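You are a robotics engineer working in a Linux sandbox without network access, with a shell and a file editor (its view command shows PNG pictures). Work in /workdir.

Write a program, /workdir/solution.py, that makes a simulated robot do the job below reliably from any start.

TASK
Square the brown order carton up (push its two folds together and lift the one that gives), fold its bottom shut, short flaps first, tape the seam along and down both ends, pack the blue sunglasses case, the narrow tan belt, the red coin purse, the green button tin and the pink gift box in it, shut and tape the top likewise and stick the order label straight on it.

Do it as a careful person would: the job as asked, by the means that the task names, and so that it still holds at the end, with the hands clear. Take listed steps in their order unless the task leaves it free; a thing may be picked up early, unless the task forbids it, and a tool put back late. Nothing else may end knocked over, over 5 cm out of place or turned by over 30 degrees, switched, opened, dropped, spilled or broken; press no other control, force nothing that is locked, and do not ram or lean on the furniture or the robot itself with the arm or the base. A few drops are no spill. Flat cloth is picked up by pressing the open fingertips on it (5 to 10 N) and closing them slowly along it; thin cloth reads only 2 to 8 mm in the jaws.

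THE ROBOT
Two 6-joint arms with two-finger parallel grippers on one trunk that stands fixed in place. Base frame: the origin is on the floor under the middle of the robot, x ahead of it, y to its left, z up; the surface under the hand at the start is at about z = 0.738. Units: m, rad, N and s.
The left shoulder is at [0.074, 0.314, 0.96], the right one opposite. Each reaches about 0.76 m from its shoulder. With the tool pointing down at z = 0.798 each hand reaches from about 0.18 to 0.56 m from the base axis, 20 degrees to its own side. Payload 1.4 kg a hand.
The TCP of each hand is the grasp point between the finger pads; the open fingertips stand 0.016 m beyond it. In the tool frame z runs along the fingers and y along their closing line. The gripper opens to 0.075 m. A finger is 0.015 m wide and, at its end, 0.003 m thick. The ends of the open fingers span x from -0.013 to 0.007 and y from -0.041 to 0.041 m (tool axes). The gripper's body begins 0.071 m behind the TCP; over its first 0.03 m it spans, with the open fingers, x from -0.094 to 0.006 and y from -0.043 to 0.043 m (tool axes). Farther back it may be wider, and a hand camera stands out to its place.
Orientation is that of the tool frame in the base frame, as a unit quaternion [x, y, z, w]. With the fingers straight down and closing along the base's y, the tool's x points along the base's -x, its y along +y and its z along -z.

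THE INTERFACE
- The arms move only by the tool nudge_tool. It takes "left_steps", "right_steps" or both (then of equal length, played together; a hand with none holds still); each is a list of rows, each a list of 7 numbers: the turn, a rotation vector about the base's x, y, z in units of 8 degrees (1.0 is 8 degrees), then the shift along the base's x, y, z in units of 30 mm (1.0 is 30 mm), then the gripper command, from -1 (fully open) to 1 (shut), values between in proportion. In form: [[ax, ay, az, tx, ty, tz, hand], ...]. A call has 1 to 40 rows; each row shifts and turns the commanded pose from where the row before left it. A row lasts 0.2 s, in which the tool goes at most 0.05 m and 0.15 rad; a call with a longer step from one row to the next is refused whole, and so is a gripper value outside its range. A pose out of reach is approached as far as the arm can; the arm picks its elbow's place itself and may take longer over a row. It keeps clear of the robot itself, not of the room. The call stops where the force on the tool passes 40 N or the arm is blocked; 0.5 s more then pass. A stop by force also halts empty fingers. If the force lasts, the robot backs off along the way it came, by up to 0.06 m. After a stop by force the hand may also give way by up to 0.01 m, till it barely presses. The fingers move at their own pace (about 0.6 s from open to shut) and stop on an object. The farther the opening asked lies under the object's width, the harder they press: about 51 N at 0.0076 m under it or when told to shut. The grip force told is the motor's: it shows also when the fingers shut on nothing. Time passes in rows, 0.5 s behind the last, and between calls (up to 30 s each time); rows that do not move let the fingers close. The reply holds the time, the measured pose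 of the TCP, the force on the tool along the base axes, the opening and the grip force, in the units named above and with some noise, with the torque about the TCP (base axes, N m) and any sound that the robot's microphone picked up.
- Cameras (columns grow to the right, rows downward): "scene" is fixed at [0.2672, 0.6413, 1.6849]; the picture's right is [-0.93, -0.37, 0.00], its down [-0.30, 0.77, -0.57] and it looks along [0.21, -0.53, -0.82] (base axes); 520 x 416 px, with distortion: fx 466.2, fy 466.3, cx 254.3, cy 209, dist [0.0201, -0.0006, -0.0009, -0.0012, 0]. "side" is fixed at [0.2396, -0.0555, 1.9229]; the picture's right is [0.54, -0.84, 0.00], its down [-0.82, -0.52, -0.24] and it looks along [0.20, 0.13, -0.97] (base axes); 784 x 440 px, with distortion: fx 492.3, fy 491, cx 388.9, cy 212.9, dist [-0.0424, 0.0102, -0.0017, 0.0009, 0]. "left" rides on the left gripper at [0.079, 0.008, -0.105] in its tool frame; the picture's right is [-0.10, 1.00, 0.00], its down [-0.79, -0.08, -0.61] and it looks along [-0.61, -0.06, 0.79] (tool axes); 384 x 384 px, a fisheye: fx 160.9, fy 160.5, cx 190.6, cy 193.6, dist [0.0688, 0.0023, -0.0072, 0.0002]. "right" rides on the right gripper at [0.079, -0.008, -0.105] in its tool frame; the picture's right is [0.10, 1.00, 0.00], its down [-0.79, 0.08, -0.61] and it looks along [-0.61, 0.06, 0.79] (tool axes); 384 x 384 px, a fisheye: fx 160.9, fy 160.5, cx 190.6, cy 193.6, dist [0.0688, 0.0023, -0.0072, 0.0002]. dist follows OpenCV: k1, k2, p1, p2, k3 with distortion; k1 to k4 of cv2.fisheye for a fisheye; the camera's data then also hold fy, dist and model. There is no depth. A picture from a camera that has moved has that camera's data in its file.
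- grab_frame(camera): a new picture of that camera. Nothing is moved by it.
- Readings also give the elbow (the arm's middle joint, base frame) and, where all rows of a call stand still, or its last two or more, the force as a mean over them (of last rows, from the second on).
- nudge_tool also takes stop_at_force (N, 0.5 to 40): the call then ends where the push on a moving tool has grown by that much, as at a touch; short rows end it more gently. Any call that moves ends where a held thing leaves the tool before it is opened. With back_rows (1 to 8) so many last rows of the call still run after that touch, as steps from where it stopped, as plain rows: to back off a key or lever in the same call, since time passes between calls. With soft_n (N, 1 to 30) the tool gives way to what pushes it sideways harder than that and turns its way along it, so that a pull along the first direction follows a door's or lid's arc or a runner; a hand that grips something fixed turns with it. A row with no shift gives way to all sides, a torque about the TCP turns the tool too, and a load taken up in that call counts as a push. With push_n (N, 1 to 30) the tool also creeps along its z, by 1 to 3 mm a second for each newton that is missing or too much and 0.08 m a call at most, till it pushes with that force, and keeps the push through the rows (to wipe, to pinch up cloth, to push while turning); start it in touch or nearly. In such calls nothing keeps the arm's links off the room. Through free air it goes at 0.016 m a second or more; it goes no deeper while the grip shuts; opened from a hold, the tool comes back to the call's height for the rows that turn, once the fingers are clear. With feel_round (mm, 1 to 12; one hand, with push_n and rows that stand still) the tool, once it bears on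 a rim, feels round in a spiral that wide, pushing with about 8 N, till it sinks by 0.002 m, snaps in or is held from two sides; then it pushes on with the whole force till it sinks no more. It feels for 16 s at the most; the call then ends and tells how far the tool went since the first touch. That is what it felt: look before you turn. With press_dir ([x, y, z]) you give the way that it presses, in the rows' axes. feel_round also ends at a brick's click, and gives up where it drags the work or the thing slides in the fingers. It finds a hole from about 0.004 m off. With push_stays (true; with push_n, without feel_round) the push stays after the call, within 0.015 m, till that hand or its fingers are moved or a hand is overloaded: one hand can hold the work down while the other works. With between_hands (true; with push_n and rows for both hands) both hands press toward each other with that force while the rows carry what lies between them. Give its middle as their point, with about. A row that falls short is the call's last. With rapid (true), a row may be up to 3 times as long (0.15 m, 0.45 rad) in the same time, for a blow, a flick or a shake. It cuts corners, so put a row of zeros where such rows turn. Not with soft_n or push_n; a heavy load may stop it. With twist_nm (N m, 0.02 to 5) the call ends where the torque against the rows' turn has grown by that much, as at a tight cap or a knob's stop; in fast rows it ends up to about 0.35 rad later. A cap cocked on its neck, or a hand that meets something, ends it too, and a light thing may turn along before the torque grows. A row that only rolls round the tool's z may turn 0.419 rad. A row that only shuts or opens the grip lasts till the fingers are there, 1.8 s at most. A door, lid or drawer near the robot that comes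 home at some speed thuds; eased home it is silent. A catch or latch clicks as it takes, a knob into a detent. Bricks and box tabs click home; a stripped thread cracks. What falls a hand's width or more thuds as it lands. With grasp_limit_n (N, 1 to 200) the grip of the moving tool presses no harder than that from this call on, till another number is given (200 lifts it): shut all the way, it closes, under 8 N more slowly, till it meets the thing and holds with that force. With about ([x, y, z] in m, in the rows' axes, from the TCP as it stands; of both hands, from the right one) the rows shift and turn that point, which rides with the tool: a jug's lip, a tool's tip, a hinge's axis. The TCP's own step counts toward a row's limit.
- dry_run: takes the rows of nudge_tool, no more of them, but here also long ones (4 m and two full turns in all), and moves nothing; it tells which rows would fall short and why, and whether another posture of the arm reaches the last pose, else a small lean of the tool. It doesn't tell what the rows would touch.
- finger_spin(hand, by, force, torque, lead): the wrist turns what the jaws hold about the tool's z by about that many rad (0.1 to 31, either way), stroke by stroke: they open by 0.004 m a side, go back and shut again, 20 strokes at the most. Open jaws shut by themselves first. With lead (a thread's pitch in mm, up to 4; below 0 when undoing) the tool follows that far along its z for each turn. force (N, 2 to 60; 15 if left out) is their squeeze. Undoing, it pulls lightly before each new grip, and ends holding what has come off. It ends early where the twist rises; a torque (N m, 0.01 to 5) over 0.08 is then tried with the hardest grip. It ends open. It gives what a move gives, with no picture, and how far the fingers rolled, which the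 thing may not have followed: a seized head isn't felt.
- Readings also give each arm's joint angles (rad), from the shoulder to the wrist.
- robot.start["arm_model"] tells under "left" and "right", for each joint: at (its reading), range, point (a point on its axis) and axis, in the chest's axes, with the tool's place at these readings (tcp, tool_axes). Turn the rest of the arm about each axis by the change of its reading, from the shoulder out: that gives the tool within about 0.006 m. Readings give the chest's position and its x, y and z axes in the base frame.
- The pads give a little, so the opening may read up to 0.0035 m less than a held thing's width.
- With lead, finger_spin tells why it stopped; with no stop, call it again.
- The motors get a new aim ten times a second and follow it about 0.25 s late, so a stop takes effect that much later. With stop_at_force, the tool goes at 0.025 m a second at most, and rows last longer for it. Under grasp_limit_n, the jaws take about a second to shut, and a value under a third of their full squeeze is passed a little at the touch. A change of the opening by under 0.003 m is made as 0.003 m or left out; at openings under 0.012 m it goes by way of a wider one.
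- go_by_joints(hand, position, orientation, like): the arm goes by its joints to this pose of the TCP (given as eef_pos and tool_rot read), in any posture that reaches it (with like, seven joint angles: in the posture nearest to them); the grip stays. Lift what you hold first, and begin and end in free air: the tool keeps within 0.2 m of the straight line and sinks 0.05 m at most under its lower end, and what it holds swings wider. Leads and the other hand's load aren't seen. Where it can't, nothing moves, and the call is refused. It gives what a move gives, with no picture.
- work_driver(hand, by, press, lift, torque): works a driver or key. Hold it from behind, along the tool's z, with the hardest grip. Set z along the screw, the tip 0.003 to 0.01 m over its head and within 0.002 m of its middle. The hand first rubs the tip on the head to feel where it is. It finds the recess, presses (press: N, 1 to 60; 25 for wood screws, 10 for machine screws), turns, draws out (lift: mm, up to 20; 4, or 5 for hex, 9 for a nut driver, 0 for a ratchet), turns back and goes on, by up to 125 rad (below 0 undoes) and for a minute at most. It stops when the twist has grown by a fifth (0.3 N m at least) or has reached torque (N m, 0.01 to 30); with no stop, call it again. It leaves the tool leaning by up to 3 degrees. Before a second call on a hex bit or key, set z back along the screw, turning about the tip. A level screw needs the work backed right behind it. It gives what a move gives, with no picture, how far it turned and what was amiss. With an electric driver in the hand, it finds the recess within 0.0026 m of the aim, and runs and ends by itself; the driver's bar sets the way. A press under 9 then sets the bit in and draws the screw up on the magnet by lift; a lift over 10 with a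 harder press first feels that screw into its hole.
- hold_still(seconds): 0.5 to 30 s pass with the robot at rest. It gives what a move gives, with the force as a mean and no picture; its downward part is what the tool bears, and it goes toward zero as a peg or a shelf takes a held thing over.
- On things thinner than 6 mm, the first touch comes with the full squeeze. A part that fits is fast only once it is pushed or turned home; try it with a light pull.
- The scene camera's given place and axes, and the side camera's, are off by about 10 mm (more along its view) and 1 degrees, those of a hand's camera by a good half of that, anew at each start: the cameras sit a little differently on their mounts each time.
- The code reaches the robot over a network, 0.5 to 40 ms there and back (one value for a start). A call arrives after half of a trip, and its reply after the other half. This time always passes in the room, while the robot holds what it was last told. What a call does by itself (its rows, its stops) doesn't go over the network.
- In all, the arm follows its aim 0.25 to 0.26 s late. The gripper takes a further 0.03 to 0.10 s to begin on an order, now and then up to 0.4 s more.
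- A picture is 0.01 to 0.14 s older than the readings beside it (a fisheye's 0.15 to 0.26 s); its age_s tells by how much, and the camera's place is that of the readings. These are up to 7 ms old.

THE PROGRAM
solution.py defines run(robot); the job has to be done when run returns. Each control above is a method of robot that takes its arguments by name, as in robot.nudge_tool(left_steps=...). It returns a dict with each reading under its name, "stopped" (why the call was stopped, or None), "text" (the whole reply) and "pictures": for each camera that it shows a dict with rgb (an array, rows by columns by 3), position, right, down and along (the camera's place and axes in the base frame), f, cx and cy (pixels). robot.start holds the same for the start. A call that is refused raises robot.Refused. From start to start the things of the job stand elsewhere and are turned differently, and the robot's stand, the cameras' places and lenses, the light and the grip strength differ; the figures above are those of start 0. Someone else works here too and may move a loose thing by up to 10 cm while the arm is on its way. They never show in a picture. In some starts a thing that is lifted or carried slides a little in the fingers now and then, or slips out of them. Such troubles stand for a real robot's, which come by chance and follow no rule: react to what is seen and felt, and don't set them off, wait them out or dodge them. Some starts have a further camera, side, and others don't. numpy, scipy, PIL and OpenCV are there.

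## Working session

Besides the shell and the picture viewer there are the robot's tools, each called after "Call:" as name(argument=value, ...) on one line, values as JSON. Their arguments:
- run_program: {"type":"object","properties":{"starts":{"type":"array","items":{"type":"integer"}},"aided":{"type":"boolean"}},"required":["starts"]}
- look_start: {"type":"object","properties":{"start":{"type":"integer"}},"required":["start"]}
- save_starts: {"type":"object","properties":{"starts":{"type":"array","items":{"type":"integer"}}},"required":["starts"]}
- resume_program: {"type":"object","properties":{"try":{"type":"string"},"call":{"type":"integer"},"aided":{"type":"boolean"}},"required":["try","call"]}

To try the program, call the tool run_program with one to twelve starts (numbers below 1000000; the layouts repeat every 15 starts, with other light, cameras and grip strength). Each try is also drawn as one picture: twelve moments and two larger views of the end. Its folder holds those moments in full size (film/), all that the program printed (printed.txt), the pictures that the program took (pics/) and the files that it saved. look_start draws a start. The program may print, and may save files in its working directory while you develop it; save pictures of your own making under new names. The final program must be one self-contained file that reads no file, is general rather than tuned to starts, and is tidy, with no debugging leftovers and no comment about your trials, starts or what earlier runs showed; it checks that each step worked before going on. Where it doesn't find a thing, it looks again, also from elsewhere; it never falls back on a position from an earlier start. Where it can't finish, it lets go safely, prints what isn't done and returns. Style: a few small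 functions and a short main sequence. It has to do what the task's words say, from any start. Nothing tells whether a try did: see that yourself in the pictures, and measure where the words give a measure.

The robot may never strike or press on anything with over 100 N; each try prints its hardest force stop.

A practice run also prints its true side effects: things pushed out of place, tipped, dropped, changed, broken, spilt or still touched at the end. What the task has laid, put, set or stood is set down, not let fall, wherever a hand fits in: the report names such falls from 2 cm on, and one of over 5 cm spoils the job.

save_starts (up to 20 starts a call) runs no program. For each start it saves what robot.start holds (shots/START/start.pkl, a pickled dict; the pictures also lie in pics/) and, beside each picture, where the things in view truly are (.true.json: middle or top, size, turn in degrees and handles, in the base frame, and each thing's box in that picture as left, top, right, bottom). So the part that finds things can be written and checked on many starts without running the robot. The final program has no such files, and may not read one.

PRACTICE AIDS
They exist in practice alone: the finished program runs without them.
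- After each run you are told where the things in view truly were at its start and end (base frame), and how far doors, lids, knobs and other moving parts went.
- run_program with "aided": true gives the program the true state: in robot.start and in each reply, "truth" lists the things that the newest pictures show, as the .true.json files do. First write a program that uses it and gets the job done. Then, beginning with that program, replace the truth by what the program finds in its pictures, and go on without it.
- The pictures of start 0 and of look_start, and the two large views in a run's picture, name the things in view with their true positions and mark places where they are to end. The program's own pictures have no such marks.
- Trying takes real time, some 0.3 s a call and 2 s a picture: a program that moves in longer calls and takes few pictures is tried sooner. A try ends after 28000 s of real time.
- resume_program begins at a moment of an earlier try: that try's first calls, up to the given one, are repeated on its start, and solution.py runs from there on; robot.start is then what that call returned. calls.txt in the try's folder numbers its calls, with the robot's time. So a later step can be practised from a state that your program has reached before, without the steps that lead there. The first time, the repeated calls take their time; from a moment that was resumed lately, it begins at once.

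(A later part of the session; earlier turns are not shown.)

```bash
cd /workdir && cat src/70_pack.py src/80_label.py src/90_main.py; cat full.sh gom.sh tr.sh; cat tmp/l.py tmp/w.py; cat dev.py | head -120
```

```text
# ---------------------------------------------------------------- packing

EASY_REACH, GRIP_HEIGHT = 0.43, 0.022
FLOOR = shift(z=0.0065 - WALL / 2)
# Where each thing goes on the carton's floor. The left end stays free for its flap to swing in.
SLOTS = {"sunglasses case": (-0.028, -0.04, 0), "belt": (-0.062, 0.036, 0),
         "gift box": (0.002, 0.038, 0), "button tin": (-0.062, 0.036, 0.028),
         "coin purse": (-0.028, -0.04, 0.034)}


def find_tray(rig):
    outlooks = [(LEFT, offset) for offset in ((-0.2, 0.1, 0.25), (0, -0.2, 0.25), (-0.05, 0, 0.3))]
    return find(rig, "tray", outlooks, on_table(0.11, 30), 0.5)


def find_goods(rig):
    """Finds the tray afresh, and the things on it or near it."""
    tray, floor = rig.things["tray"], find_tray(rig) @ shift(z=TRAY_FLOOR)
    tray.shape = tray_shape(laden=False)
    for name, good in GOODS.items():
        rig.things[name] = Thing(good_shape(*good), floor)
        spot(rig.things[name], tray.views, on_table(0.2, 90), 0.35, 4000)


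def drag_tray(rig, goal):
    """Pinches the tray's rim and slides the tray to a pose."""
    tray = rig.things["tray"]
    grips = np.array([gripping(point, quarter + 90 * (abs(point[0]) > 0.1), 0, lean)
                      for point in np.delete(outline(TRAY, 0.019, grown=-0.002), np.s_[::6], 0)
                      for quarter in (0, 180) for lean in (0, 12, 25)])
    rig.opening[LEFT] = 0.03
    poses = np.array([tray.pose @ grips, goal @ grips])
    ease = rig.ease(LEFT, np.vstack([poses, poses @ BACK]), ["tray", "table", *GOODS]).min(0)
    ease = np.minimum(ease, rig.clearance(LEFT, poses[0], ["tray", "table"]) + 0.005)
    grip = grips[(np.minimum(ease, 0.02) - 0.02 * grips[:, 2, 2]).argmax()]
    take(rig, LEFT, "tray", grip, 0.003, 30)
    rig.move({LEFT: goal @ grip}, 0.04)
    rig.grip(LEFT, 0.02)
    rig.move({LEFT: goal @ grip @ BACK})
    tray.pose = goal


def near_place(rig):
    """Where the tray is out of the way, and near enough to take things from it from above."""
    def pose(x, y):
        return shift(x, y) @ rig.things["tray"].pose

    def cost(*values):
        too_far = norm((place(pose(*values)) - arm_base(LEFT))[:2]) - EASY_REACH
        return 0.3 * max(0, too_far) + misplaced(rig, "tray", pose(*values), but=GOODS)

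    return pose(*search(cost, (0, 0), (0.25, 0.25)))


def fetch_tray(rig):
    tray = rig.things["tray"]
    rig.park(RIGHT)
    find_goods(rig)
    if tray.home is None:
        tray.home = tray.pose
    goal = near_place(rig)
    if effort(tray.pose, goal) > 0.03:
        drag_tray(rig, goal)
        find_goods(rig)
    if norm(place(tray.pose - goal)) > 0.035:
        raise Trouble("the tray has not come near")


def return_tray(rig):
    for tolerance in (0.02, 0.03, 0.04):
        if effort(find_tray(rig), rig.things["tray"].home) < tolerance:
            return
        drag_tray(rig, rig.things["tray"].home)
    raise Trouble("the tray is not back in its place")


def plan_grip(rig, name, lean):
    """A grip on one of the goods, in its frame, that leans about so much."""
    def grip(yaw, sway, lean):
        return gripping(GRIP_HEIGHT * Z, yaw, sway, lean)

    def cost(*values):
        pose = rig.things[name].pose @ grip(*values)
        return (lack(rig, LEFT, [pose, pose @ BACK], [name, "tray", "table"], 0.012)
                + 0.0001 * (abs(values[1]) + abs(values[2] - lean)))

    plan = GOODS[name][1]
    choices = [search(cost, (yaw, 0, lean), (45 if len(plan) == 1 else 4, 10, 45 - lean), 150)
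               for yaw in range(0, 360, 90 if plan[0] == plan[-1] else 180)]
    return grip(*min(choices, key=lambda values: cost(*values)))


def way_into_carton(rig, slot):
    """Tool poses from above the flaps to just over a slot; the arm has to lean more, the higher it is."""
    def pose(height, x, y, *angles):
        return floor @ gripping((x, y, height + GRIP_HEIGHT), *angles)

    floor, values, way = rig.things["carton"].pose @ FLOOR, (*slot[:2], 180, 0, 15), []
    for height in np.linspace(slot[2] + 0.025, 0.225, 6):
        values = search(lambda *values: lack(rig, LEFT, pose(height, *values), ["table"]),
                        values, (0.025, 0.02, 15, 12, 15) if way else (0, 0, 8, 10, 20), 250)
        way.insert(0, pose(height, *values))
    return np.array(way)


def pack(rig, name):
    """Takes one of the goods and sets it down in its slot."""
    good, width = rig.things[name], GOODS[name][1][-1]
    find(rig, name, [(LEFT, (-0.14, 0.07, 0.19)), (LEFT, (-0.03, -0.14, 0.2))], on_table(0.11, 90), 0.4)
    rig.opening[LEFT] = width
    slanted = way_into_carton(rig, SLOTS[name])[-1]
    rig.opening[LEFT] = WIDE
    grip = plan_grip(rig, name, np.degrees(np.arcsin(-slanted[2, 0])))
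    take(rig, LEFT, name, grip, width, 20)
    rig.carry(LEFT, name, grip, np.insert(good.edges(), 3, 0, axis=1))
    rig.move({LEFT: [shift(z=0.015) @ rig.pose[LEFT], shift(z=0.015) @ rig.pose[LEFT] @ BACK]}, 0.08)
    way = way_into_carton(rig, SLOTS[name])
    rig.reach({LEFT: way[0]})
    lowest = apply(inverse(rig.things["carton"].pose @ FLOOR) @ way[-1] @ inverse(grip), good.edges())
    rig.move({LEFT: [*way, shift(z=SLOTS[name][2] + 0.002 - lowest[:, 2].min()) @ way[-1]]}, 0.06)
    if rig.gap(LEFT) < 0.01:
        raise Trouble(f"the {name} has slipped out")
    rig.release(LEFT, width + 0.012)
    rig.move({LEFT: way[::-1]}, 0.1)
    del rig.things[name]


# ---------------------------------------------------------------- the label

PINCHED = shift(0.014 - LABEL[0] / 2)
DROOPING = PINCHED @ turn(Y, 45) @ inverse(PINCHED)
PEELING = shift([0, -0.03, -0.05, -0.05], 0, [0, 0.01, 0.05, 0.12])
LAYING = shift([0.036, 0.036, 0.018, 0.006, 0], 0, [0.1, 0.077, 0.057, 0.034, 0.013])
LEAVING = shift([-0.04, -0.1], 0, [0.013, 0.063])
LABEL_OUTLOOKS = [(LEFT, (x, 0.14, 0.17)) for x in (-0.06, 0.06)]


def pinching(tilt, yaw, side):
    """A grip on the label's free end, in the label's frame."""
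    return (PINCHED @ turn(Y, tilt) @ turn(Z, yaw) @ pointing(0 * X, X, side * Z)
            @ inverse(FINGERTIP))


def label_place(rig):
    """The middle of the near top flap."""
    return rig.things["carton"].pose @ TOP @ shift(0, 0.041)


def peel_label(rig):
    """Draws the label off its feeder with a grip that also serves for laying it down."""
    def cost(tilt, yaw, side):
        grip = pinching(tilt, yaw, side)
        return (lack(rig, RIGHT, feeder.pose @ [grip @ BACK, *(PEELING @ grip)], ["label feeder"], 0.02)
                + lack(rig, RIGHT, label_place(rig) @ LAYING[:-1] @ pinching(35, yaw, side)))

    feeder, rig.opening[RIGHT] = rig.things["label feeder"], 0.035
    find(rig, "label feeder", [(RIGHT, (-0.12, y, 0.18)) for y in (-0.08, 0.1)], on_table(0.11, 30), 0.4)
    choices = [search(cost, (25, 0, side), (20, 50, 0)) for side in (-1, 1)]
    tilt, yaw, side = min(choices, key=lambda values: cost(*values))
    take(rig, RIGHT, "label feeder", pinching(tilt, yaw, side), 0)
    rig.move({RIGHT: feeder.pose @ PEELING @ pinching(tilt, yaw, side)}, 0.04)
    label = rig.things["label"] = Thing(label_shape(DROOPING), feeder.pose)
    rig.carry(RIGHT, "label", pinching(35, yaw, side), np.insert(label.edges(), 3, 0.005, axis=1))


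def dabbing(label, x, y, height, press=0):
    return fingertips(LEFT, label, (x, y, height), turn(Z, 200) @ turn(Y, -25), -press * Z)


def lay_label(rig):
    """Lays the label down from its far end, and holds it there while the fingers slip off it."""
    label, hovering, grip = rig.things["label"], label_place(rig) @ LAYING[0], rig.held[RIGHT].grip
    rig.reach({RIGHT: hovering @ grip})
    label.pose, rig.opening[LEFT] = hovering, 0
    grip = inverse(find(rig, "label", LABEL_OUTLOOKS, on_table(0.02, 12), 0.45)) @ hovering @ grip
    spot(rig.things["carton"], label.views, SHOVED, 0.55)
    label.pose = label_place(rig)
    rig.go(LEFT, dabbing(label.pose, 0.1, 0, 0.05))
    rig.move({RIGHT: label.pose @ LAYING @ grip}, 0.04)
    rig.move({LEFT: [dabbing(label.pose, 0.015, 0, 0.03), dabbing(label.pose, 0.015, 0, 0, 8)]}, 0.06)
    rig.release(RIGHT, 0.008)
    rig.move({RIGHT: label.pose @ LEAVING @ grip}, 0.025)
    rig.move({LEFT: dabbing(label.pose, 0.015, 0, 0.03)})


def stick_label(rig):
    """Presses the label on all over, and checks that it lies straight."""
    if RIGHT in rig.held:
        lay_label(rig)
    target = label_place(rig)
    rig.things["label"] = Thing(label_shape(), target)
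    spots = list(itertools.product(np.linspace(0.048, -0.048, 7), (0, -0.026, 0.026)))
    rig.reach({LEFT: dabbing(target, *spots[0], 0.03)})
    rig.move({LEFT: [dabbing(target, *spot, *step) for spot in spots
                     for step in ((0.015, 0), (0, 7), (0, 7), (0, 7), (0.015, 0), (0.015, 0))]})
    label = find(rig, "label", LABEL_OUTLOOKS, on_table(0.03, 20), 0.45)
    spot(rig.things["carton"], rig.things["label"].views, SHOVED, 0.55)
    if abs(heading(inverse(label_place(rig)) @ label)) > 8:
        raise Defeat("the label has stuck crooked")


# ---------------------------------------------------------------- the job

STEPS = [("finding the things", map_table),
         ("squaring the carton up", square_up),
         ("standing it bottom up", tip_over, spread_on),
         ("folding the short bottom flaps", fold_short_flaps, OPEN),
         ("folding the long bottom flaps", fold_long_flaps, OPEN),
         ("taping the bottom", tape_shut, OPEN),
         ("turning the carton upright", turn_upright),
         ("fetching the tray", fetch_tray),
         *[(f"packing the {name}", pack, name) for name in SLOTS],
         ("putting the tray back", return_tray),
         ("folding the short top flaps", fold_short_flaps, SHUT),
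         ("folding the long top flaps", fold_long_flaps, SHUT),
         ("taping the top", tape_shut, SHUT),
         ("taking the label", peel_label),
         ("sticking it on", stick_label)]


def run(robot):
    rig = Rig(robot)
    for number, (_, *step) in enumerate(STEPS):
        try:
            insist(rig, *step)
        except Defeat as trouble:
            print(f"Stopping: {trouble}. Not done:", ", ".join(name for name, *_ in STEPS[number:]))
            break
    with contextlib.suppress(Trouble):
        let_go(rig)
        for hand in HANDS:
            rig.park(hand)
#!/bin/bash
cat > /workdir/solution.py <<F
import sys; sys.path.insert(0,'/workdir')
from seq import *
def run(robot):
    rig=Rig(Spy(robot))
    with open('out.txt','w',1) as f, contextlib.redirect_stdout(f): ${1:-steps(rig)}
F
#!/bin/bash
# gom.sh '{start:(run,call,"statements"),...}'  -> throw-away solution.py that resumes by the start in its folder name
cat > /workdir/solution.py <<F
import sys; sys.path.insert(0,'/workdir')
from seq import *
def run(robot):
    s=int(os.getcwd().split('start')[-1].split('_')[0]);r,n,todo=$1[s]
    rig=load('%03d_start%d'%(r,s),n,robot)
    with open('out.txt','w',1) as f, contextlib.redirect_stdout(f):
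        save(rig)
        try: exec(todo,{**globals(),'rig':rig})
        except Trouble as e: print('TROUBLE',e,[f.name for f in __import__('traceback').extract_tb(e.__traceback__)])
F
#!/bin/bash
for d in runs/$1_start*; do echo "== $d"; grep -E "TROUBLE|GAVE|ALL DONE|LABEL|  tape|!!|  # " $d/out.txt | grep -vE "\['heard: (rip|snap|, )*'\]" | sed "s/'insist', //g;s/'logged', //g;s/, '_play2', 'play'//" | cut -c1-${2:-170} | uniq -f3; done
"""l.py RUN a b : per move: fingertip (carton frame) commanded, error, force; flap angles; true carton"""
from dev import *
import glob
run,a,b=sys.argv[1],int(sys.argv[2]),int(sys.argv[3])
cks=sorted(int(os.path.basename(f)[2:-4]) for f in glob.glob(f'runs/{run}/ck*.pkl'));rig=load(run,max(c for c in cks if c<=max(a,cks[0])))
vs=sorted(int(os.path.basename(f)[:-4]) for f in glob.glob(f'runs/{run}/v/*.pkl'))
T={};mm=lambda v:str((A(v)*1000).round().astype(int).tolist()).replace(',','')
for e in log(run):
    T.update(e['truth'])
    if not a<=e['n']<=b: continue
    nx=[v for v in vs if v>e["n"]];C=view(run,nx[0] if nx else vs[-1]).things['carton'].pose;Ct=true_pose(T,'carton',C);Ct=rig.gauge@Ct;o=[]
    for h in HANDS:
        P=FINGERTIP
        if len(sys.argv)>4 and h==RIGHT: P=inverse(SECOND_GRIP)@ROLLER
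        o.append('%s%s F%s'%(h[0].upper(),mm(place(inverse(C@TOP)@e['felt'][h]@P)),mm(A(e['r'][h+'_wrist_force'])@C[:3,:3]/1000)))
    print(e['n'],*o,' '.join(''.join(w[0] for w in k.split())+'=%d'%t['now'] for k,t in sorted(e['truth'].items()) if 'now' in t and abs(t['now'])>2.9 and abs(t['now']-90)>1 and k not in('back wall','right wall')),'| C',mm(place(inverse(C)@Ct)),mm(deg(difference(C,Ct)[3:])/1000))
from dev import *
mm=lambda v:(A(v)*1000).round().astype(int)
for e in log(sys.argv[1]):
    if int(sys.argv[2])<=e['n']<=int(sys.argv[3]): print(e['n'],*['%s cmd%s F%s'%(mm(place(e['felt'][h]@FINGERTIP)),mm(place(e['pose'][h]@FINGERTIP)),np.round(e['r'][h+'_wrist_force'])) for h in HANDS],e['truth'].get('left wall',{}).get('now'),e['truth'].get('brown order carton',{}).get('centre'))
"""dev helpers: loads src/*.py into this namespace, wraps the robot to log truth and to checkpoint."""
import glob as _g, pickle, os, time, sys, copy
for _f in sorted(_g.glob('/workdir/src/[0-9]*.py')): exec(compile(open(_f).read(),_f,'exec'))
np.set_printoptions(precision=3,suppress=True,linewidth=200)
A=np.array;rad=np.radians;deg=np.degrees
NAMES={'sunglasses case':'blue sunglasses case','belt':'narrow tan belt','coin purse':'red coin purse','button tin':'green button tin','gift box':'pink gift box','tape gun':'red tape gun','label':'order label','label feeder':'order label','tray':'cream picking tray'}
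class Spy:
    """stands in for robot: counts calls, keeps truth, prints unusual reply lines"""
    def __init__(s,robot,n=0):
        s.r=robot;s.start=robot.start;s.Refused=robot.Refused;s.n=n;s.T={};s.now={};s.took(robot.start,False)
    def took(s,r,show=True):
        if 'truth' in r:
            s.now={t['name'].replace('brown order carton ',''):t for t in r['truth']};s.T.update(s.now)
        extra=[l for l in r['text'].split('\n') if not l.startswith(('time','left_','right_','chest','stops so','taken')) and 'joints allow' not in l]
        if extra and show:print('  #',s.n,extra)
    def __getattr__(s,k):
        if k.startswith('__') or k=='r': raise AttributeError(k)
        def f(**kw):
            s.n+=1;r=getattr(s.r,k)(**kw);s.took(r);return r
        return f
    def __getstate__(s): return dict(n=s.n,T=s.T,now=s.now)
_look=Rig.look
def _look2(s,*hands):
    V=_look(s,*hands);os.makedirs('v',exist_ok=True)
    for i,v in enumerate(V):
        v.truth=dict(s.robot.now);v.n=s.robot.n-len(V)+1+i;v.things={k:Thing(t.shape,t.pose) for k,t in s.things.items()}
        pickle.dump(v,open('v/%04d.pkl'%v.n,'wb'));cv2.imwrite('v/%04d.png'%v.n,v.rgb[...,::-1])
    return V
Rig.look=_look2
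def snap(rig,*cams):
    os.makedirs('v',exist_ok=True)
    for c in cams or ['scene']: cv2.imwrite('v/%04d.png'%(rig.robot.n+1),rig.robot.grab_frame(camera=c)['pictures'][c]['rgb'][...,::-1])
def ang(rig): return ' '.join(''.join(w[0] for w in k.split())+'=%d'%t['now'] for k,t in sorted(rig.robot.now.items()) if 'now' in t and abs(t['now'])>1.9 and not(getattr(rig,'trace',0)==2 and abs(t['now']-90)<4) and k not in('back wall','right wall'))
def st(rig,tag,hands=HANDS):
    c=rig.robot.now.get('brown order carton',{})
    print(rig.robot.n,tag,*[f"{h[0].upper()}{rig.force(h).round().astype(int)}" for h in hands],'|',ang(rig),c.get('centre',''),c.get('yaw',''),c.get('tilt',''),gunst(rig),flush=True)
def gunst(rig):
    if RIGHT not in rig.held or not np.allclose(rig.held[RIGHT].grip,SECOND_GRIP) or not hasattr(rig,'gauge'): return ''
    G=rig.felt_pose(RIGHT)@inverse(SECOND_GRIP);top=rig.things['carton'].pose@shift(z=WALL/2+CARD/2);F=inverse(top)@G@ROLLER;t=rig.robot.now.get('red tape gun')
    mm=lambda v:(A(v)*1000).round().astype(int)
    return 'roller %s lam %.0f tilt %.0f'%(mm(place(F)),deg(np.arctan2(-F[0,0],-F[2,0])),deg(F[2,2]))+(' inhand %s %s'%tuple(mm(apply(inverse(G)@rig.gauge,[t['centre'],t['handles'][0]]))) if t else '')+' Ltip %s'%mm(place(inverse(top)@rig.felt_pose(LEFT)@FINGERTIP))
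def save(rig,*more):
    pickle.dump((rig,*more),open('ck%d.pkl'%rig.robot.n,'wb'));print('CK',rig.robot.n,'t=%.0f'%rig.reading['time'])
def fixkeys(r):
    RIG[0]=r;r.held={h:l for h,l in getattr(r,'held',{}).items() if isinstance(l,Load)};[t.__dict__.setdefault(k,v) for t in r.things.values() for k,v in(('home',None),('score',0))]
    if 'label feeder' not in r.things: r.things['label feeder']=r.things.pop('label')
def load(run,n,robot=None):
    x=pickle.load(open(_g.glob(f'/workdir/runs/{run}*/ck{n}.pkl')[0],'rb'))
    x[0].__dict__.setdefault('held',{});x[0].trace=0;fixkeys(x[0]);[t.__dict__.setdefault('views',[]) for t in x[0].things.values()]
    if robot:
        T=x[0].robot.T;x[0].robot=Spy(robot,n);x[0].robot.T={**T,**x[0].robot.T}
    return x if len(x)>1 else x[0]
def view(run,n): return pickle.load(open(_g.glob(f'/workdir/runs/{run}*/v/{n:04d}.pkl')[0],'rb'))
def dmm(a,b): d=difference(a,b);return '%s %s'%((d[:3]*1000).round().astype(int),deg(d[3:]).round(1))
_play=Arms.play
def _play2(s,paths,**o):
    for h,P in paths.items():
        q,m=solve_arm(h,A(P))
        if m.min()<0.02: print('!! reach',s.robot.n+1,h,m.argmin(),len(P),m.min().round(2),q[m.argmin()])
    r=None
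    try: _play(s,paths,**o)
    except Trouble as e: r=e
    with open('log.pkl','ab') as f: pickle.dump(dict(n=s.robot.n,opening=dict(s.opening),sent=dict(s.sent),pose=dict(s.pose),felt={h:s.felt_pose(h) for h in HANDS},truth=s.robot.now,r={k:v for k,v in s.reading.items() if k not in('pictures','truth')}),f)
    if getattr(s,'trace',0): st(s,sys._getframe(2).f_code.co_name)
    if r: raise r
Arms.play=_play2
def log(run):
    out=[]
    with open(_g.glob(f'/workdir/runs/{run}*/log.pkl')[0],'rb') as f:
        while True:
            try: out.append(pickle.load(f))
            except EOFError: return out
def ortho(v,F,xr,yr,res=0.0005,grid=0.02):
    """picture of the plane z=0 of frame F; x to the right, y up"""
    x,y=np.meshgrid(np.arange(*xr,res),np.arange(yr[1],yr[0],-res))
    p=v.pixels(apply(F,np.stack([x,y,0*x],-1))).astype(np.float32)
    im=cv2.remap(v.rgb,p[...,0],p[...,1],cv2.INTER_CUBIC)
    if grid:
        for gx in np.arange(-1,1,grid):
            for gy in np.arange(-1,1,grid):
                cv2.circle(im,(int(round((gx-xr[0])/res)),int(round((yr[1]-gy)/res))),1 if min(abs(gx),abs(gy))>1e-6 else 2,(0,0,255),-1)
    return im
def show(ims,cols=2,to='/workdir/tmp/a.png'):
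    rows=[np.hstack(ims[i:i+cols]) for i in range(0,len(ims),cols)];W=max(r.shape[1] for r in rows)
    cv2.imwrite(to,np.vstack([np.pad(r,((0,0),(0,W-r.shape[1]),(0,0))) for r in rows])[...,::-1])
def overlay(v,shape,pose,k=2):
    im=v.rgb.copy();im[v.clear==0]//=2;im=cv2.resize(im,None,fx=k,fy=k,interpolation=2)
    for c,w,p,*f in shape.marks:
        if f: d=apply(inverse(pose),place(v.pose))-p;p=p[dot(d,f[0])*dot(d,f[1])<0]
        for q in (v.pixels(apply(pose,p))+.5)*k-.5: cv2.circle(im,q.round().astype(int).tolist(),1,(0,0,255) if w>0 else (255,0,255),-1)
    return im
def true_pose(T,name,near):
    """truth in the frame convention of the program (the symmetric variant nearest to `near`)"""
    if name=='carton':
        c=T.get('brown order carton');w=T.get('back wall')
        if not(c and w): return None
        if w['now']>170: return frame(w['pivot'][:2]+[c['foot_top_z'][0]])@turn(Z,deg(np.arctan2(-w['axis'][1],-w['axis'][0])))@shift(0,.205,0)
        F=pointing((A(c['centre'])+w['centre'])/2,w['axis'],np.cross(w['axis'],A(w['pivot'])-w['centre']));V=A([F@turn(a,d) for a,d in((X,0),(X,180),(Y,180),(Z,180))])
    elif NAMES.get(name) in T:
        t=T[NAMES[name]];F=frame(t['centre'])@turn(Z,t['yaw'])
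        if name in GOODS or name=='tray': F=F@shift(z=-t['size'][2]/2)
        V=F@turn(Z,np.arange(0,360,1 if name in('belt','button tin') else 90))
    else: return None
    return V[effort(near,V).argmin()]
_spot=spot;_fit=fit;LAST={}
def fit(views,shape,*a):
    if not views: return a[0],1
    r=_fit(views,shape,*a);len(views)==1 and print('  [%.2f]'%r[1],end='');LAST['fit']=r
    if len(views)<6 and os.path.isdir('v'): show([overlay(v,shape,r[0]) for v in views],3,'v/fit%04d.png'%views[-1].n)
    return r
def spot(t,views,*a):
    if not views: return True
    rig=RIG[0];name=next((k for k,v in rig.things.items() if v is t),'carton');conf=sys._getframe(1).f_code.co_name=='confirm'
    before=t.pose;ok=_spot(t,views,*a);T={}
    if conf and t is rig.things['carton']: print('  (before %.2f)'%t.score,end='');return ok
    for v in views:T.update(v.truth)
    F=true_pose(T,name,t.pose);G=getattr(rig,'gauge',None)
    if G is None and F is not None and ok: rig.__dict__.setdefault('pairs',[]).append((place(F),place(t.pose)))
    if G is not None or not ok or name in('board','table') or not T:
        print('  see',rig.robot.n,name,'%.2f'%LAST['fit'][1],'' if ok else 'NO',place(t.pose)[:2],'%.0f'%heading(t.pose),'skew %.0f'%t.skew if abs(t.skew)>.1 else '','moved %.0f'%(1000*norm(place(before)-place(t.pose))),'err '+dmm(G@F,t.pose) if F is not None and G is not None else '',flush=True)
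```

```bash
cd /workdir && tail -n +121 dev.py; cat seq.py ed.py; cat tmp/t.py; ./tr.sh 091 200 | grep -A14 -E "start(61|66)"
```

```text
    if G is None and name=='tray' and hasattr(rig,'pairs'):
        a,b=map(A,zip(*rig.pairs));ca,cb=(a-a.mean(0))@[1,1j,0],(b-b.mean(0))@[1,1j,0]
        rig.gauge=frame(b[0])@turn(Z,deg(np.angle((cb*ca.conj()).sum())))@frame(-a[0]);print('  gauge',dmm(np.eye(4),rig.gauge),((apply(rig.gauge,a)-b)[1:,:2]*1000).round().ravel())
    return ok
RIG=[None];_insist=insist
def insist(rig,step,*d):
    def logged(rig,*d):
        try: r=step(rig,*d)
        except Trouble as e:
            print('TROUBLE',rig.robot.n,e,[f.name for f in __import__('traceback').extract_tb(e.__traceback__)][1:]);st(rig,'  state');snap(rig)
            rig.troubles=getattr(rig,'troubles',0)+1
            if rig.troubles>=getattr(rig,'patience',5): raise Abort()
            raise
        st(rig,'DONE '+step.__name__);AFTER_STEP.get(step.__name__,len)(rig) if step.__name__ in AFTER_STEP else 0;save(rig);return r
    return _insist(rig,logged,*d)
class Abort(Exception): pass
AFTER_STEP={}
def steps(rig,first=0,last=99):
    RIG[0]=rig;rig.troubles=0
    try:
        for i,(name,*s) in list(enumerate(STEPS))[first:last]: print('STEP',i,name);insist(rig,*s)
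        if last==99: let_go(rig);[rig.park(h) for h in HANDS];print('ALL DONE')
    except (Abort,Trouble,Defeat) as e: print('GAVE UP',e)
def why(s,h,P):
    q,m=solve_arm(h,P);M,R=s.balls(h,P);o=[]
    for k,b in [*[(k,t.blocks()) for k,t in s.things.items()],('body',BODY)]:
        d=distances(M,b)-R
        if k=='body': d[:7]=1
        if d.min()<.012:o.append('%s #%d %.0f'%(k,d.argmin(),1000*d.min()))
    return '%s room %.2f %s %s all %.0f'%(h,m,q.round(1) if m<.1 else '',o,1000*s.clearance(h,P,other=s.pose[OTHER[h]]))
_go=Rig.go
def _go2(s,h,goals):
    try: return _go(s,h,goals)
    except Trouble: print('  WHY goal',why(s,h,np.reshape(goals,(-1,4,4))[0]),'| from',why(s,h,s.pose[h]));raise
Rig.go=_go2
def wire(v,shape,pose,k=4,size=700):
    E=edge_points(shape.blocks,12);px=(v.pixels(apply(pose,E))+.5)*k-.5;im=cv2.resize(v.rgb,None,fx=k,fy=k,interpolation=2)
    for q in px: cv2.circle(im,q.round().astype(int).tolist(),1,(0,0,255),-1)
    c=(px.min(0)+px.max(0))/2;r=int(np.ptp(px,axis=0).max()+60)
    return cv2.resize(cv2.getRectSubPix(im,(r,r),tuple(c)),(size,size),interpolation=cv2.INTER_AREA)
from dev import *
import dev
def inspect(rig,far=True):
    if not isinstance(rig.robot,Spy): return
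    C=rig.things['carton'].pose;ims=[]
    for h,t,o in((LEFT,(0,0,.05),(0,-.03,.2)),(LEFT,(.12,0,.02),(.17,-.13*(heading(C)>120),.13)),(RIGHT,(-.12,0,.02),(-.17,.04,.13))):
        rig.park(OTHER[h]) if len(ims)!=1 else 0
        rig.aim(h,apply(C,t),C[:3,:3]@o);v=rig.look(h)[0]
        F=C@(shift(z=.053) if not t[0] else shift(np.sign(t[0])*.123,0,0)@turn(Z,90*np.sign(t[0]))@turn(X,90))
        ims.append(ortho(v,F,(-.14,.14) if not t[0] else (-.07,.07),(-.09,.09),.0005))
    show(ims,3,'tape.png')
def goods(rig):
    if not isinstance(rig.robot,Spy): return
    F=inverse(true_pose(rig.robot.T,'carton',rig.things['carton'].pose)@FLOOR)
    print('   ',*['%s%s t%s'%(n[-4:],(apply(F,t['centre'])*1000).round().astype(int),t.get('tilt')) for n in SLOTS for t in [rig.robot.T[NAMES[n]]] if norm(apply(F,t['centre']))<.2])
def lb(rig,tag):
    t=rig.robot.T['order label'];C=true_pose(rig.robot.T,'carton',rig.things['carton'].pose)@TOP
    print(tag,(apply(inverse(C),t['centre'])*1000).round(),'yaw %.0f'%((t['yaw']-heading(C))%180-90),'tilt',t['tilt'],t['foot_top_z'])
AFTER_STEP.update(pack=lambda r:r.robot.T and goods(r),stick_label=lambda r:r.robot.T and lb(r,'LABEL'))
"""tiny editing helpers"""
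import glob
def path(k): return k if '.' in k else glob.glob(f'/workdir/src/{k}*')[0]
def rep(k,*pairs):
    p=path(k);s=open(p).read()
    for a,b in zip(pairs[::2],pairs[1::2]):
        assert a in s,(p,a);s=s.replace(a,b)
    open(p,'w').write(s)
def cut(k,start,end,new):
    p=path(k);s=open(p).read();a=s.index(start);b=s.index(end,a+1) if end else len(s)
    open(p,'w').write(s[:a]+new+s[b:])
from mock import *
import seq,dev,io
dev.snap=dev.save=dev.st=lambda *a:0
for s in map(int,sys.argv[1:] or (15,16,17,20,21,22,24,25,26,28,29)):
    rig=mocked(pickle.load(open(f'tmp/rig{s}.pkl','rb')));t=time.time();f=io.StringIO();rig.patience=2
    with contextlib.redirect_stdout(f): steps(rig,1)
    print('==',s,'t %.0f cpu %.0f'%(rig.robot.t,time.time()-t),*['\n'+l for l in f.getvalue().split('\n') if l and not l.startswith(('STEP','ALL','  tape'))])
== runs/091_start61
  # 63 ['stopped in row 2 (left hand): the force on the tool passed its limit at 55 N (the readings are from after the stop); the commanded pose is now the measured one']
TROUBLE 63 a move was stopped: stopped in row 2 (left hand): the force on the tool passed its limit at 55 N (the readings are from after the stop); the commanded pose is now the measured one ['square_
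  tape [1. 1. 1. 1.]
  # 442 ['stopped in row 22 (left hand): the force on the tool passed its limit at 70 N (the readings are from after the stop); the commanded pose is now the measured one']
TROUBLE 442 a move was stopped: stopped in row 22 (left hand): the force on the tool passed its limit at 70 N (the readings are from after the stop); the commanded pose is now the measured one ['pack'
TROUBLE 541 the carton has slid away instead of folding ['fold_short_flaps', 'crease']
GAVE UP 
== runs/091_start62
  tape [1.   1.   0.79 1.  ]
  tape [1.   1.   0.86 1.  ]
LABEL [ 1. 43.  1.] yaw -1 tilt 0 [0.841, 0.842]
ALL DONE
== runs/091_start63
!! reach 317 left 13 14 0.01 [ 0.813 -0.293  2.537  0.272  1.623  2.044]
--
== runs/091_start66
TROUBLE 110 the left hand finds no free way ['tip_over', 'confirm', 'look_at', 'aim', 'go_near', '_go2', 'go']
!! reach 112 left 3 4 -0.05 [-0.163  0.952  1.504  1.584  0.388  1.327]
TROUBLE 113 the left hand finds no free way ['tip_over', 'find_carton', 'find', 'look_at', 'aim', 'go_near', '_go2', 'go']
!! reach 115 left 0 1 -0.0 [-0.167  0.914  1.551  1.537  0.397  1.329]
TROUBLE 115 the left hand finds no free way ['tip_over', 'find_carton', 'find', 'look_at', 'aim', 'go_near', '_go2', 'go']
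!! reach 117 left 1 2 -0.06 [-0.156  0.936  1.459  1.592  0.389  1.352]
TROUBLE 117 the left hand finds no free way ['tip_over', 'find_carton', 'find', 'look_at', 'aim', 'go_near', '_go2', 'go']
GAVE UP the left hand finds no free way
```

```bash
cd /workdir && sed -n '/STEP 1/,$p' runs/091_start66/out.txt | cut -c1-230; ./py tmp/w.py 091_start66 88 112
```

```text
STEP 1 squaring the carton up
  see 38 carton 0.83  [0.467 0.173] 28 skew -2 moved 1 err [1 0 0] [ 0.   0.  -0.6]
  see 50 carton 0.82  [0.453 0.144] -5 skew 1 moved 21 err [-4 -1  0] [0.  0.  0.9]
  see 62 carton 0.82  [0.433 0.149] -4 skew -3 moved 3 err [-5  2  0] [ 0.   0.  -2.2]
  (before 0.31)  see 88 carton 0.89  [0.434 0.144] 85 skew 5 moved 7 err [-6  0 -1] [-1.   0.1 -0.7]
88 DONE square_up L[0 1 2] R[0 0 0] | lw=84 [0.435, 0.141, 0.747] -96.0 0 
CK 88 t=165
STEP 2 standing it bottom up
  see 94 carton 0.87  [0.434 0.143] 85 skew 5 moved 1 err [-5 -1 -1] [-1.   0.1 -0.9]
  WHY goal left room 0.31  [] all 64 | from left room 0.04 [-0.2  0.9  1.6  1.5  0.4  1.3] ['carton #35 -9'] all -9
TROUBLE 110 the left hand finds no free way ['tip_over', 'confirm', 'look_at', 'aim', 'go_near', '_go2', 'go']
110   state L[0 0 1] R[0 1 0] | lw=91 [0.297, 0.017, 0.882] -92.0 90 
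Trying again: the left hand finds no free way.
!! reach 112 left 3 4 -0.05 [-0.163  0.952  1.504  1.584  0.388  1.327]
  WHY goal left room 0.26  [] all 98 | from left room -0.05 [-0.2  1.   1.5  1.6  0.4  1.3] ['carton #41 -6'] all -6
TROUBLE 113 the left hand finds no free way ['tip_over', 'find_carton', 'find', 'look_at', 'aim', 'go_near', '_go2', 'go']
113   state L[0 0 0] R[ 1  0 -1] | lw=91 [0.297, 0.017, 0.882] -92.0 90 
Trying again: the left hand finds no free way.
!! reach 115 left 0 1 -0.0 [-0.167  0.914  1.551  1.537  0.397  1.329]
  WHY goal left room 0.28  [] all 92 | from left room -0.00 [-0.2  0.9  1.6  1.5  0.4  1.3] ['carton #41 -7'] all -7
TROUBLE 115 the left hand finds no free way ['tip_over', 'find_carton', 'find', 'look_at', 'aim', 'go_near', '_go2', 'go']
115   state L[ 2  1 -1] R[ 2 -1 -1] | lw=91 [0.297, 0.017, 0.882] -92.0 90 
Trying again: the left hand finds no free way.
!! reach 117 left 1 2 -0.06 [-0.156  0.936  1.459  1.592  0.389  1.352]
  WHY goal left room 0.26  [] all 85 | from left room -0.06 [-0.2  0.9  1.5  1.6  0.4  1.4] ['carton #35 -6'] all -6
TROUBLE 117 the left hand finds no free way ['tip_over', 'find_carton', 'find', 'look_at', 'aim', 'go_near', '_go2', 'go']
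117   state L[ 0  0 -1] R[ 2 -2 -1] | lw=91 [0.297, 0.017, 0.882] -92.0 90 
GAVE UP the left hand finds no free way
89 [ 343  267 1059] cmd[ 342  269 1058] F[-1. -0. -2.] [ 425  -16 1052] cmd[ 425  -16 1053] F[ 1. -0.  0.] 84.6 [0.435, 0.141, 0.747]
92 [ 343  268 1058] cmd[ 342  269 1058] F[ 1. -1. -0.] [ 419  -18 1050] cmd[ 420  -17 1050] F[-3.  0. -2.] 84.6 [0.435, 0.141, 0.747]
95 [457 294 849] cmd[456 293 849] F[ 0. -1.  1.] [ 419  -18 1050] cmd[ 420  -17 1050] F[-3. -1. -2.] 84.6 [0.435, 0.141, 0.747]
96 [457 293 848] cmd[456 293 849] F[-2. -2.  1.] [426  -7 848] cmd[429  -9 849] F[ 0. -1.  1.] 84.6 [0.435, 0.141, 0.747]
97 [450 266 849] cmd[452 264 850] F[ 2.  5. -0.] [426  18 853] cmd[427  20 853] F[-2. -2.  2.] 85.1 [0.434, 0.135, 0.747]
98 [451 264 848] cmd[452 263 850] F[1. 5. 0.] [427  20 853] cmd[427  22 853] F[ 0. -3.  1.] 87.8 [0.434, 0.13, 0.747]
99 [451 263 849] cmd[452 261 850] F[ 3.  7. -1.] [428  20 853] cmd[427  23 853] F[-2. -5.  1.] 88.7 [0.435, 0.128, 0.747]
100 [453 263 864] cmd[452 261 868] F[ 1.  5. -1.] [428  21 867] cmd[427  23 871] F[-1. -5. -2.] 89.6 [0.436, 0.128, 0.761]
101 [404 154 866] cmd[400 150 869] F[ 1.  9. -2.] [413 -91 865] cmd[410 -89 869] F[-1. -7. -0.] 91.2 [0.401, 0.02, 0.763]
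102 [408 153 894] cmd[404 150 898] F[ 1.  8. -1.] [416 -91 894] cmd[414 -89 898] F[-1. -8. -2.] 91.7 [0.377, 0.019, 0.792]
103 [408 152 914] cmd[406 150 918] F[ 3.  9. -2.] [418 -91 915] cmd[417 -89 918] F[ 2. -9. -3.] 91.1 [0.353, 0.02, 0.821]
104 [409 152 927] cmd[407 151 929] F[-2.  5.  1.] [419 -91 927] cmd[418 -89 929] F[-3. -7.  0.] 91.3 [0.332, 0.021, 0.849]
105 [409 152 928] cmd[407 151 929] F[ 1.  8. -0.] [418 -91 928] cmd[418 -89 929] F[-1. -8.  1.] 91.4 [0.315, 0.02, 0.868]
106 [408 152 918] cmd[406 151 918] F[ 0.  7. -1.] [418 -91 919] cmd[417 -89 918] F[ 1. -9.  1.] 91.1 [0.304, 0.021, 0.883]
107 [407 153 897] cmd[405 152 898] F[-1.  6. -1.] [417 -92 899] cmd[416 -90 898] F[-0. -6. -1.] 90.6 [0.298, 0.021, 0.888]
108 [405 154 882] cmd[405 152 882] F[-1.  5.  0.] [420 -91 889] cmd[416 -90 882] F[-3. -4.  3.] 91.6 [0.297, 0.018, 0.883]
109 [405 153 882] cmd[406 151 882] F[1. 7. 2.] [420 -91 889] cmd[416 -89 882] F[ 1. -5.  3.] 91.9 [0.297, 0.017, 0.883]
110 [407 180 880] cmd[404 181 880] F[-0. -0.  1.] [ 419 -121  881] cmd[ 418 -120  880] F[-0.  1.  0.] 91.8 [0.297, 0.017, 0.882]
112 [434 175 899] cmd[433 175 903] F[-1. -0.  0.] [ 419 -121  881] cmd[ 418 -120  880] F[-1.  0.  0.] 91.8 [0.297, 0.017, 0.882]
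```

```bash
cd /workdir && ls runs/091_start66/v | tail -12; sed -n '/STEP 7/,$p' runs/091_start61/out.txt | cut -c1-200
```

```text
0091.png
0094.pkl
0094.png
0111.png
0114.png
0116.png
0118.png
fit0038.png
fit0050.png
fit0062.png
fit0088.png
fit0094.png
STEP 7 fetching the tray
  see 379 tray 0.62  [0.585 0.305] 51  moved 3 err [-2 -1  0] [ 0.   0.  -0.2]
  see 379 sunglasses case 0.76  [0.585 0.308] 54  moved 3 err [1 1 0] [ 0.   0.  -0.1]
  see 379 belt 0.88  [0.487 0.319] 1  moved 99 err [-2  0  0] [0.  0.  0.4]
  see 379 coin purse 0.90  [0.673 0.284] 56  moved 90 err [-3 -1  0] [ 0.   0.  -0.3]
  see 379 button tin 0.66  [0.55  0.397] -6  moved 99 err [-2  0 -1] [0.  0.  0.4]
  see 379 gift box 0.90  [0.616 0.212] 45  moved 98 err [-1  2  0] [ 0.   0.  -0.5]
  [0.66]  [0.65]  see 382 tray 0.58  [0.586 0.305] 51  moved 1 err [-1 -1  0] [ 0.   0.  -0.4]
  see 396 tray 0.71  [0.499 0.313] 52  moved 9 err [-4  1  0] [ 0.   0.  -0.3]
  see 396 sunglasses case 0.78  [0.5   0.317] 56  moved 4 err [0 2 0] [0.  0.  0.2]
  see 396 belt 0.94  [0.401 0.324] 102  moved 98 err [-3 -1  0] [0. 0. 1.]
  see 396 coin purse 0.92  [0.588 0.294] 57  moved 91 err [-5 -1  0] [ 0.   0.  -0.9]
  see 396 button tin 0.70  [0.464 0.402] -8  moved 96 err [-1 -3 -1] [0.  0.  0.8]
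  see 396 gift box 0.67  [0.533 0.22 ] 136  moved 99 err [-2  1  0] [ 0.   0.  -0.1]
396 DONE fetch_tray L[ 0 -2  1] R[ 0  0 -1] | lbf=90 lw=87 [0.514, -0.042, 0.793] -87.0 90 
CK 396 t=686
STEP 8 packing the sunglasses case
  see 402 sunglasses case 0.79  [0.501 0.316] 56  moved 1 err [1 1 0] [0. 0. 1.]
  [0.71]  [0.71]  see 405 sunglasses case 0.75  [0.502 0.316] 57  moved 0 err [2 1 0] [0.  0.  1.5]
412 DONE pack L[ 4 -4  2] R[0 0 0] | lw=87 rbf=90 [0.514, -0.042, 0.793] -87.0 90 
    case[-32 -38  16] t3
CK 412 t=723
STEP 9 packing the belt
  see 418 belt 0.86  [0.401 0.324] 66  moved 1 err [-3 -2  0] [0.  0.  0.6]
  [0.89]  [0.90]  see 421 belt 0.85  [0.401 0.322] 61  moved 2 err [-3 -4  0] [0. 0. 1.]
428 DONE pack L[ 1 -1 -1] R[0 0 0] | bbf=90 rbf=90 [0.514, -0.049, 0.793] -88.0 90 
    case[-31 -40  15] t3 belt[-66  41  13] t0
CK 428 t=760
STEP 10 packing the gift box
  see 434 gift box 0.93  [0.535 0.217] 136  moved 4 err [ 1 -2  0] [ 0.   0.  -0.2]
  [0.91]  [0.91]  see 437 gift box 0.90  [0.533 0.218] 137  moved 2 err [-2 -1  0] [0.  0.  0.5]
  # 442 ['stopped in row 22 (left hand): the force on the tool passed its limit at 70 N (the readings are from after the stop); the commanded pose is now the measured one']
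TROUBLE 442 a move was stopped: stopped in row 22 (left hand): the force on the tool passed its limit at 70 N (the readings are from after the stop); the commanded pose is now the measured one ['pack'
442   state L[-1  2  2] R[0 0 0] | bbf=90 fbf=90 lbf=90 ltf=13 lw=87 [0.515, -0.054, 0.793] -87.0 90 
Trying again: a move was stopped: stopped in row 22 (left hand): the force on the tool passed its limit at 70 N (the readings are from after the stop); the commanded pose is now the measured one.
  see 454 gift box 0.95  [0.536 0.218] 135  moved 3 err [ 0 -1  0] [ 0.   0.  -1.6]
  [0.91]  [0.91]  see 457 gift box 0.90  [0.536 0.217] 135  moved 1 err [-1 -2  0] [ 0.   0.  -0.9]
464 DONE pack L[-3  2 -3] R[0 0 0] | bbf=90 lbf=90 ltf=21 lw=87 [0.507, -0.059, 0.793] -89.0 90 
    case[-31 -40  15] t3 belt[-66  41  13] t0  box[-11  28  22] t43
CK 464 t=843
STEP 11 packing the button tin
  see 470 button tin 0.81  [0.464 0.401] -37  moved 1 err [ 0 -3 -1] [0.  0.  0.6]
  [0.83]  [0.86]  see 473 button tin 0.78  [0.465 0.402] -38  moved 1 err [ 0 -3 -1] [0.  0.  0.8]
480 DONE pack L[ 4 -3  2] R[0 0 1] | bbf=90 ltf=39 rbf=89 rtf=-7 [0.506, -0.036, 0.793] -89.0 90 
    case[-32 -39  15] t3 belt[-74  41  13] t0  box[-18  30  12] t4  tin[-80  29  38] t0
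CK 480 t=881
STEP 12 packing the coin purse
  see 486 coin purse 0.79  [0.592 0.292] 54  moved 4 err [-1 -2  0] [ 0.   0.  -2.9]
  [0.90]  [0.91]  see 489 coin purse 0.81  [0.59  0.293] 55  moved 2 err [-2 -1  0] [ 0.   0.  -1.9]
496 DONE pack L[ 2 -3  2] R[0 0 0] | fbf=90 ltf=39 rbf=89 rtf=-7 [0.508, -0.036, 0.793] -88.0 90 
    case[-34 -39  16] t0 belt[-74  42  13] t0  box[-18  31  12] t4  tin[-80  30  38] t0 urse[-42 -45  46] t0
CK 496 t=919
STEP 13 putting the tray back
  see 505 tray 0.67  [0.499 0.312] 53  moved 1 err [-3  0  0] [0.  0.  0.3]
  [0.49]  [0.60]  see 508 tray 0.61  [0.5   0.313] 52  moved 1 err [-3  1  0] [ 0.   0.  -0.1]
  see 522 tray 0.69  [0.582 0.306] 50  moved 3 err [-2  1  0] [ 0.   0.  -0.4]
522 DONE return_tray L[0 0 0] R[0 0 0] | lbf=89 ltf=39 lw=87 rtf=-7 [0.508, -0.036, 0.793] -88.0 90 
CK 522 t=953
STEP 14 folding the short top flaps
  see 528 carton 0.77  [ 0.418 -0.048] 91 skew -1 moved 11 err [-2 -1  0] [ 0.  -0.  -1.4]
  short [5, 8]
  see 541 carton 0.74  [0.417 0.034] 89 skew -3 moved 82 err [-1 -1  0] [-0.  -0.  -1.1]
TROUBLE 541 the carton has slid away instead of folding ['fold_short_flaps', 'crease']
541   state L[1 1 0] R[ 0 -1 -2] | bbf=90 ltf=51 lw=87 [0.504, 0.043, 0.793] -91.0 90 
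Trying again: the carton has slid away instead of folding.
  see 548 carton 0.78  [0.416 0.034] 88 skew -2 moved 1 err [-1 -1  0] [-0.  -0.  -1.8]
  short [5, 9]
  see 561 carton 0.73  [0.416 0.114] 86 skew -2 moved 80 err [-2 -1  0] [-0.  -0.  -1.2]
TROUBLE 561 the carton has slid away instead of folding ['fold_short_flaps', 'crease']
561   state L[-1  1 -1] R[ 0  1 -1] | bbf=90 ltf=53 lw=87 [0.503, 0.119, 0.793] -93.0 90 
Trying again: the carton has slid away instead of folding.
  see 568 carton 0.78  [0.416 0.114] 85 skew -3 moved 1 err [-2 -1  0] [-0. -0. -2.]
  short [4, 9]
  see 581 carton 0.78  [0.407 0.191] 84 skew -1 moved 77 err [-3 -1  0] [-0.  -0.   0.4]
TROUBLE 581 the carton has slid away instead of folding ['fold_short_flaps', 'crease']
581   state L[1 0 1] R[ 0  0 -1] | bbf=90 ltf=56 lw=87 [0.494, 0.19, 0.793] -97.0 90 
GAVE UP 
```

```bash
cd /workdir && ./py tmp/l.py 091_start61 404 466 | cut -c1-200; grep -n "^ *44[0-3]\b" runs/091_start61/calls.txt | cut -c1-300; grep "see.*carton" runs/091_start61/out.txt | tail -14
```

```text
406 L[373 -88 -93] F[0 3 1] R[-359 119 225] F[0 0 -2] lw=87 | C [1 -1 0] [0 0 2]
407 L[373 -89 -94] F[1 0 1] R[-359 119 225] F[0 0 0] lw=87 | C [1 -1 0] [0 0 2]
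408 L[353 -76 -5] F[0 -2 -2] R[-359 119 225] F[0 -1 -1] lw=87 | C [1 -1 0] [0 0 2]
409 L[-35 -31 135] F[-2 -2 1] R[-359 119 225] F[0 -1 -2] lw=87 | C [1 -1 0] [0 0 2]
410 L[-38 -41 -81] F[0 0 0] R[-359 119 225] F[0 0 -1]  | C [1 -1 0] [0 0 2]
411 L[-39 -41 -83] F[-1 -1 1] R[-359 119 225] F[0 1 -1]  | C [1 -1 0] [0 0 2]
412 L[-36 -33 134] F[-4 -4 2] R[-359 119 225] F[0 0 0] lw=87 | C [1 -1 0] [0 0 2]
413 L[381 42 -2] F[1 -2 0] R[-359 119 225] F[-1 0 -1] lw=87 | C [1 -1 0] [0 0 2]
416 L[362 -15 23] F[2 2 -1] R[-359 119 225] F[-1 1 -1] lw=87 | C [1 -1 0] [0 0 2]
419 L[355 26 -22] F[0 -1 0] R[-359 119 225] F[0 0 -1] lw=87 | C [1 -1 0] [0 0 2]
422 L[384 11 -92] F[-1 0 1] R[-359 119 225] F[0 0 0] lw=87 | C [1 -1 0] [0 0 2]
423 L[382 11 -93] F[0 0 0] R[-359 119 225] F[0 0 -1] lw=87 | C [1 -1 0] [0 0 2]
424 L[351 30 -9] F[0 -2 -2] R[-359 119 225] F[0 0 -1] lw=87 | C [1 -1 0] [0 0 2]
425 L[-74 34 138] F[3 3 -3] R[-359 119 225] F[0 0 -2]  | C [1 -1 0] [0 0 2]
426 L[-75 39 -79] F[1 1 0] R[-359 119 225] F[0 0 -2]  | C [-3 -2 0] [0 0 1]
427 L[-76 40 -80] F[2 1 1] R[-359 119 225] F[0 0 0]  | C [-5 -1 0] [0 0 1]
428 L[-76 35 136] F[-1 -1 -1] R[-359 119 225] F[0 -1 0]  | C [-5 -1 0] [0 0 1]
429 L[317 -103 -3] F[1 -4 -1] R[-359 119 225] F[1 0 -1] lw=87 | C [-5 -1 0] [0 0 1]
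432 L[265 -132 30] F[1 4 -1] R[-359 119 225] F[0 0 -1] lw=87 | C [-5 -1 0] [0 0 1]
435 L[268 -117 -16] F[-1 5 -1] R[-359 119 225] F[-1 -1 -2] lw=87 | C [-5 -1 0] [0 0 1]
438 L[268 -115 -94] F[1 1 1] R[-359 119 225] F[-1 1 -1] lw=87 | C [-5 -1 0] [0 0 1]
439 L[269 -115 -96] F[0 -3 0] R[-359 119 225] F[-1 0 -1] lw=87 | C [-5 -1 0] [0 0 1]
440 L[269 -114 -4] F[0 -1 -1] R[-359 119 225] F[0 0 -1] lw=87 | C [-5 -1 0] [0 0 1]
441 L[19 32 138] F[2 3 0] R[-359 119 225] F[-1 0 -1] lw=87 | C [-5 -1 0] [0 0 1]
442 L[5 21 -33] F[2 1 2] R[-359 119 225] F[0 0 0] ltf=13 lw=87 | C [-10 -1 0] [0 0 1]
444 L[28 3 -7] F[0 0 -1] R[-359 119 225] F[0 0 0] ltf=6 lw=87 | C [-10 -1 0] [0 0 1]
445 L[270 -116 -33] F[-1 -2 0] R[-359 119 225] F[0 0 -1] ltf=6 lw=87 | C [-10 -1 0] [0 0 1]
446 L[271 -116 -92] F[0 1 2] R[-359 119 225] F[0 1 0] ltf=6 lw=87 | C [-10 -1 0] [0 0 1]
447 L[271 -115 -93] F[0 2 1] R[-359 119 225] F[0 0 -1] ltf=6 lw=87 | C [-10 -1 0] [0 0 1]
448 L[269 -114 -16] F[1 4 0] R[-359 119 225] F[-1 0 -1] ltf=6 lw=87 | C [-10 -1 0] [0 0 1]
449 L[322 -107 3] F[0 0 -1] R[-359 119 225] F[-1 0 0] ltf=6 lw=87 | C [-10 -1 0] [0 0 1]
452 L[286 -141 7] F[1 5 0] R[-359 119 225] F[-1 0 0] ltf=6 lw=87 | C [-10 -1 0] [0 0 1]
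455 L[271 -118 -14] F[-1 -2 1] R[-359 119 225] F[0 1 0] ltf=6 lw=87 | C [-10 -1 0] [0 0 1]
458 L[271 -119 -93] F[0 1 0] R[-359 119 225] F[-1 0 0] ltf=6 lw=87 | C [-10 -1 0] [0 0 1]
459 L[270 -119 -94] F[0 -1 1] R[-359 119 225] F[0 1 0] ltf=6 lw=87 | C [-10 -1 0] [0 0 1]
460 L[270 -116 -2] F[1 1 -1] R[-359 119 225] F[0 -1 0] ltf=6 lw=87 | C [-10 -1 0] [0 0 1]
461 L[18 27 138] F[-2 -1 2] R[-359 119 225] F[0 0 0] ltf=6 lw=87 | C [-10 -1 0] [0 0 1]
462 L[-26 26 -60] F[-4 -2 9] R[-359 119 225] F[0 -1 -1] ltf=44 | C [-11 0 0] [0 0 2]
463 L[-27 26 -60] F[-2 -1 10] R[-359 119 225] F[-1 0 0] btf=-6 ltf=45 | C [-11 0 0] [0 0 2]
464 L[18 25 138] F[3 3 -3] R[-359 119 225] F[0 0 0] ltf=21 lw=87 | C [-12 7 0] [0 0 -1]
465 L[459 -23 3] F[1 -3 -1] R[-359 119 225] F[0 -1 -1] ltf=21 lw=87 | C [-12 7 0] [0 0 -1]
440:440 782.7 s nudge_tool
441:441 790.0 s nudge_tool
442:442 794.8 s nudge_tool
443:443 794.8 s grab_frame
  see 209 carton 0.67  [0.431 0.027] 159 skew -1 moved 1 err [-3  1 -1] [0.  0.  1.7]
  [0.51]  [0.58]  see 242 carton 0.62  [0.431 0.026] 158 skew -1 moved 0 err [-3  1 -1] [0.  0.  1.6]
  see 302 carton 0.80  [0.434 0.023] 158 skew 1 moved 4 err [ 0  3 -1] [0.  0.  0.2]
  see 313 carton 0.78  [0.437 0.02 ] 92 skew 3 moved 3 
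  see 325 carton 0.78  [0.437 0.02 ] 92 skew -3 moved 0 
  (before 0.71)  see 344 carton 0.91  [0.432 0.003] 89 skew -3 moved 8 err [ 0  2 -1] [ 1.  -0.  -0.8]
  see 350 carton 0.85  [0.432 0.003] 90 skew -3 moved 0 
  (before 0.76)  see 369 carton 0.86  [ 0.426 -0.056] 92 skew -2 moved 8 err [-1 -1  0] [ 0.  -0.  -1.6]
  see 528 carton 0.77  [ 0.418 -0.048] 91 skew -1 moved 11 err [-2 -1  0] [ 0.  -0.  -1.4]
  see 541 carton 0.74  [0.417 0.034] 89 skew -3 moved 82 err [-1 -1  0] [-0.  -0.  -1.1]
  see 548 carton 0.78  [0.416 0.034] 88 skew -2 moved 1 err [-1 -1  0] [-0.  -0.  -1.8]
  see 561 carton 0.73  [0.416 0.114] 86 skew -2 moved 80 err [-2 -1  0] [-0.  -0.  -1.2]
  see 568 carton 0.78  [0.416 0.114] 85 skew -3 moved 1 err [-2 -1  0] [-0. -0. -2.]
  see 581 carton 0.78  [0.407 0.191] 84 skew -1 moved 77 err [-3 -1  0] [-0.  -0.   0.4]
```

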